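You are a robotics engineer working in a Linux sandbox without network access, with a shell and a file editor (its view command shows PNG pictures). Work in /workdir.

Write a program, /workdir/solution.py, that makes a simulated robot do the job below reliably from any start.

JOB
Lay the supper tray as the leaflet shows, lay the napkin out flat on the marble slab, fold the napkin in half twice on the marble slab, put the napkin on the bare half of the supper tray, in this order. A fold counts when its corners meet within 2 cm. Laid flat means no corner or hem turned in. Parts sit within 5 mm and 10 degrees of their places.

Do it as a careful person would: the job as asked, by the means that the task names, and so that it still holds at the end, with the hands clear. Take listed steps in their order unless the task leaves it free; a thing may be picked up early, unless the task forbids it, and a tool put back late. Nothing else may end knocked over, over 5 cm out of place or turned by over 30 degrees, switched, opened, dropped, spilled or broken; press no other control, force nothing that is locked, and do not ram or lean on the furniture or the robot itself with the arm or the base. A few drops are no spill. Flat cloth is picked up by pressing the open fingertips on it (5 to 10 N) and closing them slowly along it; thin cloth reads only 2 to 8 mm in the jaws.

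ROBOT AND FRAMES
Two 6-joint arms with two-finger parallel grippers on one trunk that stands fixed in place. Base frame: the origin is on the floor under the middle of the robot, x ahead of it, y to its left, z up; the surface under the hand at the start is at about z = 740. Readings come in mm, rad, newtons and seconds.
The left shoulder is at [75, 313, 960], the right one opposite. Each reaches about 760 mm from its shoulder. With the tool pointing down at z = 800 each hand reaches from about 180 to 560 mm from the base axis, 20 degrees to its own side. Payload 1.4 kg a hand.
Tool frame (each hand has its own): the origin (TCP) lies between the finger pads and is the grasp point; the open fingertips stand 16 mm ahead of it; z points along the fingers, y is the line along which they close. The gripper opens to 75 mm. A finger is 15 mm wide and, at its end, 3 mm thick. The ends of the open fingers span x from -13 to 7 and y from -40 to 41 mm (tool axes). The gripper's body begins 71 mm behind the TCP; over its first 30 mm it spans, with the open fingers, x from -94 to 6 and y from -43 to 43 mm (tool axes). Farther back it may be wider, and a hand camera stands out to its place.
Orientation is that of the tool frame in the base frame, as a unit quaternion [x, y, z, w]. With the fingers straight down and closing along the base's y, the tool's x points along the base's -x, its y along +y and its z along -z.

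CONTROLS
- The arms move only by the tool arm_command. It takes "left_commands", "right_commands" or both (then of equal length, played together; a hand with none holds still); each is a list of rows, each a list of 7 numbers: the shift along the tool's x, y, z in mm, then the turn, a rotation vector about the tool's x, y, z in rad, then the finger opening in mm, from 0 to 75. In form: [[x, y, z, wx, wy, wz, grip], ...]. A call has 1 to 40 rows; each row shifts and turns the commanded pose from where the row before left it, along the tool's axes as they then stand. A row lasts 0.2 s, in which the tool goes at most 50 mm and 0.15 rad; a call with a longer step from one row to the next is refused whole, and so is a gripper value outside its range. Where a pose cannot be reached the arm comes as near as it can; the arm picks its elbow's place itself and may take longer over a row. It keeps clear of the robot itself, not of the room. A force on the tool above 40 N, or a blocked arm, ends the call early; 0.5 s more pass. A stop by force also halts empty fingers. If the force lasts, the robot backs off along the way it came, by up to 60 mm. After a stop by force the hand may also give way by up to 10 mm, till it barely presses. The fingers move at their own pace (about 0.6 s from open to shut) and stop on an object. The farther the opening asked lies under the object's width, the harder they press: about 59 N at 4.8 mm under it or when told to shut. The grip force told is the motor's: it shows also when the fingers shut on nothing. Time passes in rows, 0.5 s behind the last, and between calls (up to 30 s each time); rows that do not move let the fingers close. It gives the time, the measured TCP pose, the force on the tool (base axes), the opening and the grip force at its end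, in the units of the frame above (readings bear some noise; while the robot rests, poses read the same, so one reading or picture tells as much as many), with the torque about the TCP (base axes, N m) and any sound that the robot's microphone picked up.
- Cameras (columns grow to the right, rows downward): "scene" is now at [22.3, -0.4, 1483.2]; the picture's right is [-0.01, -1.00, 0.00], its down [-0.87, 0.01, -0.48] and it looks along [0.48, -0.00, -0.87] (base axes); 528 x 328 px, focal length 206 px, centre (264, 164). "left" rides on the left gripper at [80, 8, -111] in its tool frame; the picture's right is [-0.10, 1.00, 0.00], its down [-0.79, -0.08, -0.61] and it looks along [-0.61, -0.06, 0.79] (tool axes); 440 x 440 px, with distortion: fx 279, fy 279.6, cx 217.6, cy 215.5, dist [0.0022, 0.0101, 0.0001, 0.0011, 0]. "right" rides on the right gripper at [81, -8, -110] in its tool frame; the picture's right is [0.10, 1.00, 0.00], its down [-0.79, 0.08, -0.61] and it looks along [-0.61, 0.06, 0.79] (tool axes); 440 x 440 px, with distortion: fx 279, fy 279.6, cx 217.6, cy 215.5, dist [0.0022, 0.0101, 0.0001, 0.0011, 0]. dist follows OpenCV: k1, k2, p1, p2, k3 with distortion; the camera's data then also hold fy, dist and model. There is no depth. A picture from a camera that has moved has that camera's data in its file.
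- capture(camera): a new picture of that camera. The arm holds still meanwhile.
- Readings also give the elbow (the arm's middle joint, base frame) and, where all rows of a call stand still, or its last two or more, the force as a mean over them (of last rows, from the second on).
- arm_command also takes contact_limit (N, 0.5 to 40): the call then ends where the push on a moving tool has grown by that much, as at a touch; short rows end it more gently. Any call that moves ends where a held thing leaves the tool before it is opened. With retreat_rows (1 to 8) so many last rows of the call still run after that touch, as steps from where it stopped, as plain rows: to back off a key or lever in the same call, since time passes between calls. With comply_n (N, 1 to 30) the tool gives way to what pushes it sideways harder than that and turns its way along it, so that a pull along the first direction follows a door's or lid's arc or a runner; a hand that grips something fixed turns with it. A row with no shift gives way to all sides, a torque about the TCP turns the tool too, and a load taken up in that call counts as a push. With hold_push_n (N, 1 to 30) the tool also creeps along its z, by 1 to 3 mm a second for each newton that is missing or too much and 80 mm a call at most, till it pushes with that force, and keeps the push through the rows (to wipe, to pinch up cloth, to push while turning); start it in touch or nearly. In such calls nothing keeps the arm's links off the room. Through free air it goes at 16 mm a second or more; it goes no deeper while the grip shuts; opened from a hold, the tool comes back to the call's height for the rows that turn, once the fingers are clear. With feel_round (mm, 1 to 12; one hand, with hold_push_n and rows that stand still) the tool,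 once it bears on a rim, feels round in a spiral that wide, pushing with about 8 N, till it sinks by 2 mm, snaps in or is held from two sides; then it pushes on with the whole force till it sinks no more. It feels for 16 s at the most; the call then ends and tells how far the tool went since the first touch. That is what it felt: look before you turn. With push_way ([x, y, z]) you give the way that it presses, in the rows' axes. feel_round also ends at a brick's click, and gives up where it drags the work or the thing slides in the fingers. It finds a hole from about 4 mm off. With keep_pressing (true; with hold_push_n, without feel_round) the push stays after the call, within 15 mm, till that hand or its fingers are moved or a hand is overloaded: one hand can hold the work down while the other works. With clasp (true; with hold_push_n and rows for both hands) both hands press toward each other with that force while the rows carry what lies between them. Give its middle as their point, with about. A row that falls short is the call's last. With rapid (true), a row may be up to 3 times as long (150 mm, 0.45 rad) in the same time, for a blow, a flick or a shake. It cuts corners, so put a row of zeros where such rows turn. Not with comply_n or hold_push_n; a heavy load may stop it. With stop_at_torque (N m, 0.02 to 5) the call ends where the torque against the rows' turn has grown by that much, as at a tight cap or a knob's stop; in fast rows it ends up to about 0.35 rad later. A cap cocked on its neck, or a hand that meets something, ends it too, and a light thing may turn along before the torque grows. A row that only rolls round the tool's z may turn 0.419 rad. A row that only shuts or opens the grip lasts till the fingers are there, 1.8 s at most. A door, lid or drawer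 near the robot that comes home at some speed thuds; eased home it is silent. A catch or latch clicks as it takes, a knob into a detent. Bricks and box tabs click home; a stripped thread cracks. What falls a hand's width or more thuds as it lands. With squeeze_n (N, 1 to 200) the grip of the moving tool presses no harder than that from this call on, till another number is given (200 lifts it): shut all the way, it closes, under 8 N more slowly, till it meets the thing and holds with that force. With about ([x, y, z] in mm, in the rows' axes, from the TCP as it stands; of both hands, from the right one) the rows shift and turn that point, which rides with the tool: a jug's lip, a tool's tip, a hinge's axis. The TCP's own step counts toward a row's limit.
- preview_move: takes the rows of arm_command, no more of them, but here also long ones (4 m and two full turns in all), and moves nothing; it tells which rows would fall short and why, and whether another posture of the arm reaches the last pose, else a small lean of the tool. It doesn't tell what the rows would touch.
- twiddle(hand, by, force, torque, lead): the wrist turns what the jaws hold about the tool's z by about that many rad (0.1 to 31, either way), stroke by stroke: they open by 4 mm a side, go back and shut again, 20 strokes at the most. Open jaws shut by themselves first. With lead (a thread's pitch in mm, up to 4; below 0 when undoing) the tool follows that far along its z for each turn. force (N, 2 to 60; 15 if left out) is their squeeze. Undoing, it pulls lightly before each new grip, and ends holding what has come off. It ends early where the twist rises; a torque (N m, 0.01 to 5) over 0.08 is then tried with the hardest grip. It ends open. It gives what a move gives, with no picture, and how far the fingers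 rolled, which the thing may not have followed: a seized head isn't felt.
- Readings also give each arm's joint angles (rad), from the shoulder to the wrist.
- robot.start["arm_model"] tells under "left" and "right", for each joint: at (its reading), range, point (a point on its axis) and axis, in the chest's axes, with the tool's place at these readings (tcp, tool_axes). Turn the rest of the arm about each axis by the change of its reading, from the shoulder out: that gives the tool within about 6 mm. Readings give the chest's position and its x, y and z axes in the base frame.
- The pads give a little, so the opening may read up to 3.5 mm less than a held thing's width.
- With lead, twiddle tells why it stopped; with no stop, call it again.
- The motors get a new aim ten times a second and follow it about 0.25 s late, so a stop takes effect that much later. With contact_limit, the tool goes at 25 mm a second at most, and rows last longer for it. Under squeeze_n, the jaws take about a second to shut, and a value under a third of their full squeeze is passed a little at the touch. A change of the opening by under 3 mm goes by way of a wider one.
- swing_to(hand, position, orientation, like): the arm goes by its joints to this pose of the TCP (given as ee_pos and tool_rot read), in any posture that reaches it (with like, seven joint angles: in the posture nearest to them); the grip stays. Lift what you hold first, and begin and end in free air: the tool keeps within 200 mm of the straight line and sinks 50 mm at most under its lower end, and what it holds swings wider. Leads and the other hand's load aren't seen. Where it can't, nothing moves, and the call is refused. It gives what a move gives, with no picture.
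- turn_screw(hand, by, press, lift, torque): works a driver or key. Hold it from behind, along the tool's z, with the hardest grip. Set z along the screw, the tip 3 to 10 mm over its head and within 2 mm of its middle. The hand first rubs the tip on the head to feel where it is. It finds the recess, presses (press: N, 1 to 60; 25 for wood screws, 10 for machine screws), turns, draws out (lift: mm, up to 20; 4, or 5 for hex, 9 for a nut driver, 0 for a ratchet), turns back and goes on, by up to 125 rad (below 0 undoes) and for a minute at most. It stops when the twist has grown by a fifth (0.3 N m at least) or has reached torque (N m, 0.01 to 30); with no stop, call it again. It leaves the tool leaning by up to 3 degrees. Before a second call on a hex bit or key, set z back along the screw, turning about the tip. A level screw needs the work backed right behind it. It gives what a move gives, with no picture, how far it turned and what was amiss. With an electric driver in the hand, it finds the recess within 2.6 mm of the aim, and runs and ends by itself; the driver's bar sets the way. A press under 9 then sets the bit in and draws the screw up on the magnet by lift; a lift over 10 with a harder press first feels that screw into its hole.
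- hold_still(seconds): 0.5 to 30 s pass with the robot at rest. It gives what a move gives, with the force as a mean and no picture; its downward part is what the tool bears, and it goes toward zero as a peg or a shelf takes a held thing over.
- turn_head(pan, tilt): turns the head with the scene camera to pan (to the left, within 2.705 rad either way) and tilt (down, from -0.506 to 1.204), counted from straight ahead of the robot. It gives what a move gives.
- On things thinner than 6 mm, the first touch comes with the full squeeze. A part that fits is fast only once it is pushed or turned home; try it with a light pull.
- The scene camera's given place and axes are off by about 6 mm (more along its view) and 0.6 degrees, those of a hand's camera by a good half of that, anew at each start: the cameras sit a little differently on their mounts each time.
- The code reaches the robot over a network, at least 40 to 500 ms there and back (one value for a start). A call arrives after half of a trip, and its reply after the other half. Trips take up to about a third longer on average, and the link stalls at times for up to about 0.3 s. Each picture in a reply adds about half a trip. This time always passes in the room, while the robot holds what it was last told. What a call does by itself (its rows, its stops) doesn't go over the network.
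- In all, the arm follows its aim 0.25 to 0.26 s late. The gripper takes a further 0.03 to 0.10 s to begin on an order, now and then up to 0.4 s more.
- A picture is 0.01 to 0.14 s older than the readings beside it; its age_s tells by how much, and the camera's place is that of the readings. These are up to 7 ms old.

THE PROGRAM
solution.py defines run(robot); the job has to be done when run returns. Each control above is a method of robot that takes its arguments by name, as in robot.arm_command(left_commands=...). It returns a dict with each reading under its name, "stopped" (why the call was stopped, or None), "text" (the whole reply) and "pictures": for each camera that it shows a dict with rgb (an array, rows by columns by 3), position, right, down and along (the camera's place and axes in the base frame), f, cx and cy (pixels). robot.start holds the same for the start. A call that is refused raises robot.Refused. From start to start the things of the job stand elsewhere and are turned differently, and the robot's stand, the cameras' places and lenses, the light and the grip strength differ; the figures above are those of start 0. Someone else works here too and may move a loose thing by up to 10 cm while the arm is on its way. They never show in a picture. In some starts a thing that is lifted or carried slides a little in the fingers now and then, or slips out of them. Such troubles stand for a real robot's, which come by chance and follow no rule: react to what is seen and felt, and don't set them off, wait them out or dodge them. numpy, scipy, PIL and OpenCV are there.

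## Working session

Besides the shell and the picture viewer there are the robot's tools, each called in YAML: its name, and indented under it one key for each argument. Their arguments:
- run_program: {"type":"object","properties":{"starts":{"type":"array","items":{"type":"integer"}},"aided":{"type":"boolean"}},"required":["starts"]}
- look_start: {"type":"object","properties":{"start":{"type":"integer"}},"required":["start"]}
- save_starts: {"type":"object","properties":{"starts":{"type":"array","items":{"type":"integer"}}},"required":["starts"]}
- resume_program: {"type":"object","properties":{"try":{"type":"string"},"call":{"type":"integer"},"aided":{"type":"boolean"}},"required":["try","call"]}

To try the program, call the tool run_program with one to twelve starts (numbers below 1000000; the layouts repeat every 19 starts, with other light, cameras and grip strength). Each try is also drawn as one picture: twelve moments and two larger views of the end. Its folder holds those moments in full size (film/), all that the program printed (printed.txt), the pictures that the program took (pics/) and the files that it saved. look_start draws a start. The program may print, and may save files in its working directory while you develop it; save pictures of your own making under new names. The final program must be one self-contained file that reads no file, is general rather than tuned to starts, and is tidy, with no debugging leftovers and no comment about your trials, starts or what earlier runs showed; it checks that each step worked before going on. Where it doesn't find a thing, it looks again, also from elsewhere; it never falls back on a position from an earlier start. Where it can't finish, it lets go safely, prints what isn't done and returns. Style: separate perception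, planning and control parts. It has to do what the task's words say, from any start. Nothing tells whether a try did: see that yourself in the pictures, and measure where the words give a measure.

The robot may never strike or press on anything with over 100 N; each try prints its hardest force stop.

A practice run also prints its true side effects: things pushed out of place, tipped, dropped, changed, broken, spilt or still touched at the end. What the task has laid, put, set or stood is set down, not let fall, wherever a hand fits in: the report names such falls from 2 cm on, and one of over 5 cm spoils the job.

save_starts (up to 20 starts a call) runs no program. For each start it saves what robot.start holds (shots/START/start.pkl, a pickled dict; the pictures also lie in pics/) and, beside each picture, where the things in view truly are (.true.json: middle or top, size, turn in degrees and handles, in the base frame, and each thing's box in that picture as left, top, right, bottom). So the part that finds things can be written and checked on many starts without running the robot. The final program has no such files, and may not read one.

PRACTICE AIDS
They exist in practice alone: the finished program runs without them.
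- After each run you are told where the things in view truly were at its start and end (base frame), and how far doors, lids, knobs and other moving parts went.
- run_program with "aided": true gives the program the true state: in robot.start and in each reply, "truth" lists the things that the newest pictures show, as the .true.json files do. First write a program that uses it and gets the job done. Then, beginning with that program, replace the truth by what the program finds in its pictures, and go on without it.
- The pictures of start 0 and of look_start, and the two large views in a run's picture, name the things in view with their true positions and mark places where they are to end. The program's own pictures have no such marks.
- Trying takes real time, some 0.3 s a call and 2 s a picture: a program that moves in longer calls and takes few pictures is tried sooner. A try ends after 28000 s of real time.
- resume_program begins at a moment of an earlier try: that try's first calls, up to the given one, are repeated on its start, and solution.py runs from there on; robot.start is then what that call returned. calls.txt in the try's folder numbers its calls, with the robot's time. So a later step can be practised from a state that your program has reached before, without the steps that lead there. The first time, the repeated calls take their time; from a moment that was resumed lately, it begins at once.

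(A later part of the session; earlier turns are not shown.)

```bash
cd /workdir && ls && ls dev && wc -l dev/p*.py dev/x_*.py dev/devlog.py
```

```text
__pycache__
b.sh
dev
mont.py
pics
runs
shots
solution.py
start0
tab.py
tmp
ba.py
bundle.py
devlog.py
ed.py
fake.py
fake2.py
fit.py
fit2.py
fl.py
g.sh
kin0.py
lag.py
lays.py
lg.py
ov.py
oz.py
p0_geometry.py
p1_views.py
p2_things.py
p3_napkin.py
p4_planning.py
p5_a_itemplan.py
p5_clothplan.py
p6_control.py
p7_hands.py
p8_items.py
p9_cloth.py
pv.py
reg.py
reg2.py
rel.py
resid.py
sets.py
st.py
stiff.py
stops.py
t_find.py
t_items.py
t_plan.py
t_plan2.py
t_prof.py
t_seat.py
t_table.py
t_tray.py
t_tray2.py
vw.py
x_base.py
x_cal.py
x_close.py
x_cloth.py
x_clothlib.py
x_items.py
x_lib2.py
x_meas.py
x_pin.py
x_prev.py
   282 dev/p0_geometry.py
   271 dev/p1_views.py
   325 dev/p2_things.py
   120 dev/p3_napkin.py
   127 dev/p4_planning.py
    88 dev/p5_a_itemplan.py
   101 dev/p5_clothplan.py
   178 dev/p6_control.py
   160 dev/p7_hands.py
   224 dev/p8_items.py
   191 dev/p9_cloth.py
    14 dev/pv.py
    72 dev/x_base.py
    45 dev/x_cal.py
    19 dev/x_close.py
    23 dev/x_cloth.py
    75 dev/x_clothlib.py
     8 dev/x_items.py
    56 dev/x_lib2.py
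    24 dev/x_meas.py
    40 dev/x_pin.py
     6 dev/x_prev.py
    29 dev/devlog.py
  2478 total
```

```bash
cd /workdir && cat dev/p8_items.py dev/x_items.py dev/x_base.py dev/devlog.py b.sh
```

```text
# ======================================================================================
# The job: the tray
# ======================================================================================

class TrayWork:
    """Puts the items in their places on the tray."""

    SURE = 0.25     # an outline that fits this well is the thing

    def __init__(self, hands, table, views):
        self.hands, self.table, self.items = hands, table, make_items()
        self.tray, self.held = Tray(table.tray, self.items), None
        self.bounds = [130, table.tray.middle[1] - 250], [table.slab.middle[0] + 300, table.wall.middle[1] - 190]
        for item in self.items:
            pose, quality = item.search(views, *self.bounds)
            item.pose = pose if quality > 0.8 * self.SURE else None
        self.napkin = Napkin(views, table.slab.middle, self.tray.box()).box()
        self.note_solids()

    def others(self, item=None):
        return [other.solid() for other in self.items if other is not item and other.pose]

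    def note_solids(self, but=None):
        self.hands.solids = [*self.others(but), *self.tray.solids(), *self.table.solids()]
        if self.napkin and all(self.napkin.distance(solid.middle) > 5 for solid in self.others()):
            self.hands.solids.append(self.napkin)

    def level(self, point):
        """The height of what bears things at that point."""
        decks = [(self.table.board, 10.0), (self.tray.box(), TRAY_FLOOR)]
        return TABLE_Z + sum(height for box, height in decks if box.distance(at_height(point, TABLE_Z + 5)) < 0)

    def resting_places(self, item, origin):
        """Flat, free spots on which the item can be set down for a new grip."""
        slab, board = self.table.slab, self.table.board
        spots = [self.tray.point([-45, 20, 0]), board.middle + board.axes @ [40, 0, 0], origin,
                 *(slab.middle + [[-80, 130, 0], [60, 135, 0], [130, 0, 0], [60, -150, 0]]), self.tray.point([-80, 60, 0])]
        spots = [at_height(spot, self.level(spot)) for spot in spots]
        around = [solid for solid in (self.napkin, self.table.leaflet, *self.others(item), *self.tray.solids()[:6]) if solid]
        rim = (item.ends[1] if item.stands else 60) * way(np.arange(8) * np.pi / 4)
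        return [spot for spot in spots if clearance(spot[None] + 20 * UP, norm(rim[0]), around) > 10
                and all(self.level(point) == spot[2] for point in spot + rim)]

    def find_tray(self):
        hands = self.hands
        for _ in range(2):
            views = hands.look_closely(self.tray.point([105, 0, 16]), [])
            if self.tray.refit(views, self.others()):
                return self.note_solids()
            middle = self.tray.pose[0]
            views = hands.look_over(middle - 230, middle + 230)
            box, quality = find_plate(views, "tray", [170, 115, 11], middle - 130, middle + 130, TABLE_Z + 11, range(-30, 31, 5))
            self.tray = Tray(box, self.items) if quality > 0.15 else self.tray
        raise Trouble("the tray's rings are not in view")

    def find(self, item):
        """Looks closely where the item was; failing that around there, and then everywhere."""
        screens, was = self.others(item), item.pose[0] if item.pose else self.table.board.middle
        for reach in (0, 170, 2000):
            if reach:
                low, high = np.maximum(was[:2] - reach, self.bounds[0]), np.minimum(was[:2] + reach, self.bounds[1])
                pose, quality = item.search(self.hands.look_over(low, high), low, high, screens)
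                item.pose = pose if quality > 0.6 * self.SURE else None
            for _ in range(2 if item.pose else 0):
                self.note_solids()
                views = self.hands.look_closely(item.solid().middle, screens)
                pose, quality = item.search(views, item.pose[0] - 130, item.pose[0] + 130, screens)
                P("found", item.name, round(quality, 2), pose and ie(item, pose))  #D
                if quality < self.SURE:
                    break
                moved, levels = norm(pose[0] - item.pose[0]), self.level(pose[0]) + np.array([0] if item.stands else [0, 10])
                item.pose = item.settled(pose, views, levels, screens)
                if moved < 50:
                    return views
        raise Trouble(f"the {item.name} is not in view")

    def is_seated(self, item, views):
        if norm(item.pose[0] - self.tray.seat(item)[0]) > 25:
            return False
        for view in views:      # each picture is tied to the tray, so that the arm's play drops out
            known = self.tray.pose
            self.tray.refit([view], self.others())
            if view is not views[0]:
                view.shift(known[0] + known[1] @ item.seat - self.tray.point(item.seat))
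                self.tray.pose = known
        seat = self.tray.seat(item)
        item.pose = item.settled(item.pose, views, [seat[0][2] - item.resting(seat, 0)[0][2]], self.others(item))
        miss = item.pose[0] - seat[0]
        P("seated?", item.name, se(item, seat), item.pose[1][:, 2] * 57)  #D
        return norm(miss[:2]) < (4.5 if item.stands else 3.6) and miss[2] < 3.5 and item.pose[1][:, 2] @ seat[1][:, 2] > np.cos(0.08)

    def take(self, arm, item, opening, stops):
        hands = self.hands
        hands.travel(arm, stops[0], opening)
        pose, quality = item.fit_at_rest(item.pose, [arm.look()], self.others(item), 0.1)
        P("hover", round(quality, 2), ie(item, pose))  #D
        if quality < 0.5 * self.SURE or norm(pose[0] - item.pose[0]) > 8:
            raise Trouble(f"the {item.name} has been moved")
        place, axes = arm.model.pose(stops[-1])
        hands.move_straight(arm, (place + at_height(pose[0] - item.pose[0], 0), axes), 9)
        arm.settle(1.5, 3)
        arm.set_grip(np.r_[np.arange(opening - 4, 2 * item.radius - 4, -4), 0, 0])
        P("shut", arm.opening, arm.miss())  #D
        if not self.holds(arm, item):
            raise Trouble(f"the fingers missed the {item.name}")
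        view = arm.look()
        gripped = compose(view.tool, between_fingers(compose(inverse(view.tool), pose)))
        self.held = compose(inverse(view.tool), item.fit_at_rest(gripped, [view], self.others(item), 0.05)[0])
        self.note_solids(but=item)
        arm.load = Balls(self.held[0] + np.outer(np.linspace(*item.ends, 6), self.held[1][:, 2]), max(item.radius, 12))
        arm.weight = item.weight
        hands.move_straight(arm, arm.model.pose(stops[0]), 10)
        self.see_held(arm, item)

    @staticmethod
    def holds(arm, item):
        return arm.holds() and -6 < arm.opening - 2 * item.radius < 4

    def see_held(self, arm, item, with_tray=False):
        """Renews the item's pose, for it may have slid, and gives that pose in the tool's axes."""
        if not self.holds(arm, item):
            raise Trouble(f"the {item.name} slipped")
        view = arm.look()
        item.pose, slid = item.fit_in_hand(self.held, view, self.others(item))
        held = compose(inverse(view.tool), item.pose)
        self.held = held if slid else self.held
        if with_tray and not self.tray.refit([view], self.others()) and arm.tips()[2] > TABLE_Z + HOVER:
            raise Trouble("the tray has been moved")
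        P("seat" if with_tray else "held", "SLID" * slid, se(item, self.tray.seat(item)) + f" q {self.tray.quality:.2f}" if with_tray else ie(item, item.pose), held[0], held[1][0, 2] * 57.3 // 1)  #D
        return held

    def bring(self, arm, held, target, height, step):
        """Moves the held item to that height above the target, and rights it as far as the arm can."""
        for share in (1, 0.5, 0):
            axes = turn(share * np.cross(arm.axes() @ held[1][:, 2], target[1][:, 2])) @ arm.axes()
            q, good = arm.model.solve(target[0] + np.outer([height, -3], UP) - axes @ held[0], axes, 0)
            if good.all() and arm_clearance(arm.model, q, arm.opening, self.hands.solids).min() > -2:
                break
        self.hands.move_straight(arm, arm.model.pose(q[0]), step)

    def set_down(self, arm, item, target):
        self.hands.travel(arm, plan_setting_down(arm.model, item, self.held, target, self.hands.solids)[0], step=28)
        self.bring(arm, self.see_held(arm, item), target, 14, 7)
        self.bring(arm, self.see_held(arm, item), target, -2, 3)
        item.pose = compose(arm.pose(), self.held)

    def seat(self, arm, item):
        """Lowers the item into its holder by sight; where it lands on the rim, it is lifted and tried again."""
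        hands, tray = self.hands, self.tray
        hands.travel(arm, plan_setting_down(arm.model, item, self.held, tray.seat(item), hands.solids)[0], step=28)
        held = self.see_held(arm, item, with_tray=True)
        self.bring(arm, held, tray.seat(item), 28, 7)
        held, drift, low_end = self.see_held(arm, item, with_tray=True), 0, item.ends[0] * item.stands
        for aside in ((0, 0), (0, 0), (2, 0), (-2, 0), (0, 2), (0, -2), (4, 0), (-4, 0)):
            self.bring(arm, held, tray.seat(item), 13, 4)
            held = self.see_held(arm, item, with_tray=True)
            foot, goal = held[0] + low_end * held[1][:, 2], tray.seat(item)[0] + arm.axes()[:, :2] @ aside * (1 if item.stands else 0.5)
            arm.steer(foot, goal - drift)
            hands.shift([arm], (tray.seat(item)[0][2] - 2 - compose(arm.pose(), held)[0][2]) * UP, 3)
            held = self.see_held(arm, item, with_tray=True)
            P("down", se(item, tray.seat(item)))  #D
            if item.pose[0][2] - tray.seat(item)[0][2] < 4:
                return
            drift = np.clip(drift + 0.5 * (item.pose[0] + low_end * item.pose[1][:, 2] - goal), -2, 2)
            hands.shift([arm], 16 * UP, 4)
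        raise Trouble(f"the {item.name} doesn't go into its holder")

    def put_aside(self, arm, item, origin):
        """Sets a held item down wherever that can be done."""
        if arm.tips()[2] < TABLE_Z + HOVER:
            self.hands.shift([arm], 50 * UP, 8)
        for spot in sorted(self.resting_places(item, origin[0]), key=lambda spot: norm(spot - arm.tips())):
            for axes in (compose(arm.pose(), self.held)[1], origin[1]):
                with suppress(Trouble):
                    return self.set_down(arm, item, item.resting((spot, axes), spot[2]))
        self.set_down(arm, item, origin)

    def release(self, arm):
        arm.load, arm.weight, self.held = None, 0.0, None
        arm.set_grip(np.minimum(arm.opening + np.array([4, 8, 12, 12]), 75))
        self.note_solids()
        if arm.tips()[2] < TABLE_Z + HOVER:
            closing = arm.axes()[:, 1]
            self.hands.shift([arm], HOVER * unit(UP - closing[2] * closing), 10)

    def move(self, item):
        """Takes the item to its seat, or to a place from which it can be taken there."""
        hands, origin, goal = self.hands, item.pose, self.tray.seat(item)
        self.note_solids(but=item)
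        number, opening, stops, target = plan_transfer([arm.model for arm in hands.both], item, goal,
                                                       self.resting_places(item, origin[0]), hands.solids)
        arm = hands.both[number]
        P("PLAN", item.name, arm.side, opening, target is goal, target[0], target[1][:, 2], arm.model.pose(stops[-1])[1][2])  #D
        self.note_solids()
        hands.park(hands.other(arm))
        try:
            self.take(arm, item, opening, stops)
            if target is goal:
                self.seat(arm, item)
            else:
                self.set_down(arm, item, target)
        except Trouble:
            if self.held and self.holds(arm, item):
                self.put_aside(arm, item, origin)
            elif self.held:
                item.pose = item.resting(compose(arm.pose(), self.held), TABLE_Z)
            raise
        finally:
            self.release(arm)

    def lay(self, item):
        reason = "it doesn't stay there"
        for _ in range(9):
            try:
                if self.is_seated(item, self.find(item)):
                    return
                self.move(item)
            except Trouble as trouble:
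                P("TROUBLE", trouble, [a.stopped for a in self.hands.both])  #D
                reason = trouble
                self.find_tray()
        raise Trouble(f"the {item.name} is not in its place: {reason}")

def run(robot):
    H=begin(robot);W=TrayWork(H,H.table,H.views);W.find_tray()
    for it in W.items:
        try: W.lay(it)
        except Trouble as e: P('TROUBLE FAILED',e)
    for it in W.items: P('END',it.name,ts(it),truth()[NM[it.name]]['tilt'],truth()[NM[it.name]]['yaw'])
    quiet(H)

SURVEY={'right':[(45,300,985,0,0,75),(30,400,930,60,0,75),(60,380,985,-20,15,0),(75,380,960,-70,0,75),(55,330,930,20,-8,0),(15,280,985,40,0,75),(0,260,985,0,0,75)],
 'left':[(70,250,985,0,0,0),(52,370,985,-10,12,0),(40,390,950,-75,0,75),(30,250,985,0,0,0),(15,380,985,0,15,0),(-5,400,930,70,0,75),(-25,250,985,0,0,0),(-45,400,950,50,0,75),(-25,340,890,0,-15,75),(10,330,990,-60,0,75)]}
def P(*a):
    print(DEV.calls(),*a,file=open('out.txt','a'))
def survey(H):
    cal=Calibration([a.model for a in H.both])
    H.travel(H.left,H.polar(H.left,*SURVEY['left'][0][:5]),0)
    H.views=[]
    for a in H.both[::-1]:
        W=[]
        for ps in SURVEY[a.side]:
            H.travel(a,H.polar(a,*ps[:5]),ps[5]); W.append(a.look()); cal.add(W[-1])
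        cal.tips[a.side]=find_fingertips([w for w in W if w.opening>70])
        a.model.white=find_white(W);H.views+=W
    P('cal',cal.solve(),len(cal.pairs));tb=Table(H.views)
    cal.decks=[tb.board,Box(tb.tray.middle-[0,0,7],[160,105,4],tb.tray.axes)];cal.solve((2,1.2,.8,.6,.6,.6));H.table=Table(H.views)
    DEV.note('models',**{a.side:dict(errors=a.model.errors) for a in H.both})
def begin(robot,resume=None):
    truth()
    if robot.start['time_s']<1:
        H=Hands(robot);survey(H);return H
    import pickle
    now=robot.start;Lg=pickle.load(open(f'/workdir/runs/{resume}/log.pkl','rb'));robot.start=Lg[0][2];H=Hands(robot)
    for a in H.both:
        a.read(now);a.aim=a.q;a.grip=a.opening if a.opening>4 else 0.
        a.model.errors=[kw for n,kw,r in Lg if n=='note:models'][-1][a.side]['errors']
    for l in Lg[:40]: TR.update({t['name']:t for t in l[2].get('truth') or [] if t['name'] not in TR})
    return H
TR={}
def truth():
    TR.update({t['name']:t for t in DEV.truth or []});return TR
def ticket():
    import os
    for n in range(99):
        try: os.mkdir(f'/workdir/tmp/lock{n}');return n
        except FileExistsError: pass
def cors(): return np.array(truth()['napkin']['own_corners'])
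def plog(*t): P(*t,cors().ravel().astype(int)-[0,0,740]*4,truth()['napkin']['lies_open'],truth()['napkin']['top_z'])
def after(cls,name,f):
    old=getattr(cls,name)
    def new(s,*a,**k):
        r=old(s,*a,**k);f(s,r,*a);return r
    setattr(cls,name,new)
def quiet(H):
    try:
        for a,b in((H.left,20),(H.right,0)): H.travel(a,H.polar(a,b,430,1250,0,120))
    except Exception as e: P('quiet',e)
def yaw_of(x): return int(np.degrees(wrap(heading(x.axes()[:,1])-np.pi/2)))
def tp(arms): return np.array([a.tips()+a.miss()-[0,0,740] for a in arms]).ravel().round().astype(int)
def before(cls,name,f):
    old=getattr(cls,name)
    def new(s,*a,**k):
        f(s,*a);return old(s,*a,**k)
    setattr(cls,name,new)
after(Hands,'pinch',lambda s,r,arms,*a:plog('pinch',[(float(x.opening),yaw_of(x),int(np.degrees(np.arcsin(-x.pose()[1][2,0])))) for x in arms],tp(arms)))
def looked(s,r):
    DEV.note('napkin',count=len(s.views),slab=s.table.slab);plog('LOOK',round(r.area/288**2,2),r.sides().astype(int),np.round(r.dents()).ravel().astype(int));r.true=cors()
after(NapkinWork,'look',looked)
before(Hands,'let_go',lambda s,arms,*a:plog('landed',tp(arms),[yaw_of(a) for a in arms],np.round([a.miss() for a in arms]).ravel()))
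before(Hands,'glide',lambda s,arms,o,*a:plog('swept',tp(arms)) if o[0][2]==25 else 0)
after(Hands,'smooth',lambda s,r,*a:plog('smoothed'))
def moved(s,r,views,behind,ahead,*a):
    k=np.argsort(s.true@ahead)[2:];P('motion seen',(s.true[k]@r[0].T+r[1]-s.true[k])[:,:2].ravel().round(),'true',(cors()-s.true)[k,:2].ravel().round(),'tips',behind.round(),cors().ravel().astype(int)-[0,0,740]*4)
after(Napkin,'motion',moved)
NM=dict(cup='pudding cup',bottle='cream bottle',shaker='cinnamon shaker',spoon='pudding spoon')
def tc(item):
    t=truth()[NM[item.name]];return np.array(t['centre'])+(0 if item.stands else 28.5*way(np.radians(t['yaw'])))
def ie(item,pose): return f"err {pose[0]-tc(item)} tilt {np.degrees(np.arccos(pose[1][2,2])):.0f}/{truth()[NM[item.name]]['tilt']}"
def ts(item):
    t=truth()['supper tray'];return (tc(item)-t['centre'])@about(UP,np.radians(t['yaw']+90))+[0,0,12]-item.seat
def se(item,target): return f"seen {item.pose[0]-target[0]} true {ts(item)}"


# ---- development wrapper
import pickle as _pk, time as _tm, traceback as _tb
class _Logged:
    def __init__(s, robot):
        s._r = robot; s.log = []; s.Refused = robot.Refused
        s.start = robot.start; s._add('start', {}, robot.start); s.truth = robot.start.get('truth')
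    def _add(s, name, kw, r):
        d = dict(r); d.pop('text', None) if not r.get('stopped') and 'out of reach' not in r.get('text','') else None
        d['pictures'] = {c: dict(p, rgb=cv2.imencode('.png', np.ascontiguousarray(p['rgb']))[1]) for c, p in r.get('pictures', {}).items()}
        s.log.append((name, kw, d))
        if r.get('truth'): s.truth = r['truth']
    def note(s, name, **kw):
        s.log.append(('note:' + name, kw, {}))
    def calls(s):
        return sum(1 for l in s.log if not l[0].startswith('note') and l[0] != 'start')
    def __getattr__(s, name):
        def call(**kw):
            r = getattr(s._r, name)(**kw); s._add(name, kw, r); return r
        return call
_run = run
def run(robot):
    np.set_printoptions(precision=1, suppress=True, linewidth=170)
    w = _Logged(robot); t = _tm.time(); globals()['DEV'] = w
    try: _run(w)
    except Exception as e: print('CRASH', repr(e)[:100]); print(_tb.format_exc(), file=open('out.txt', 'a'))
    finally:
        _pk.dump(w.log, open('log.pkl', 'wb')); print('real time', round(_tm.time() - t), 'cpu', round(_tm.process_time()))
cd /workdir/dev; cat p[0-9]*.py x_base.py "$@" devlog.py > ../solution.py; python3 -m py_compile ../solution.py; date
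rm -rf /workdir/tmp/lock*
```

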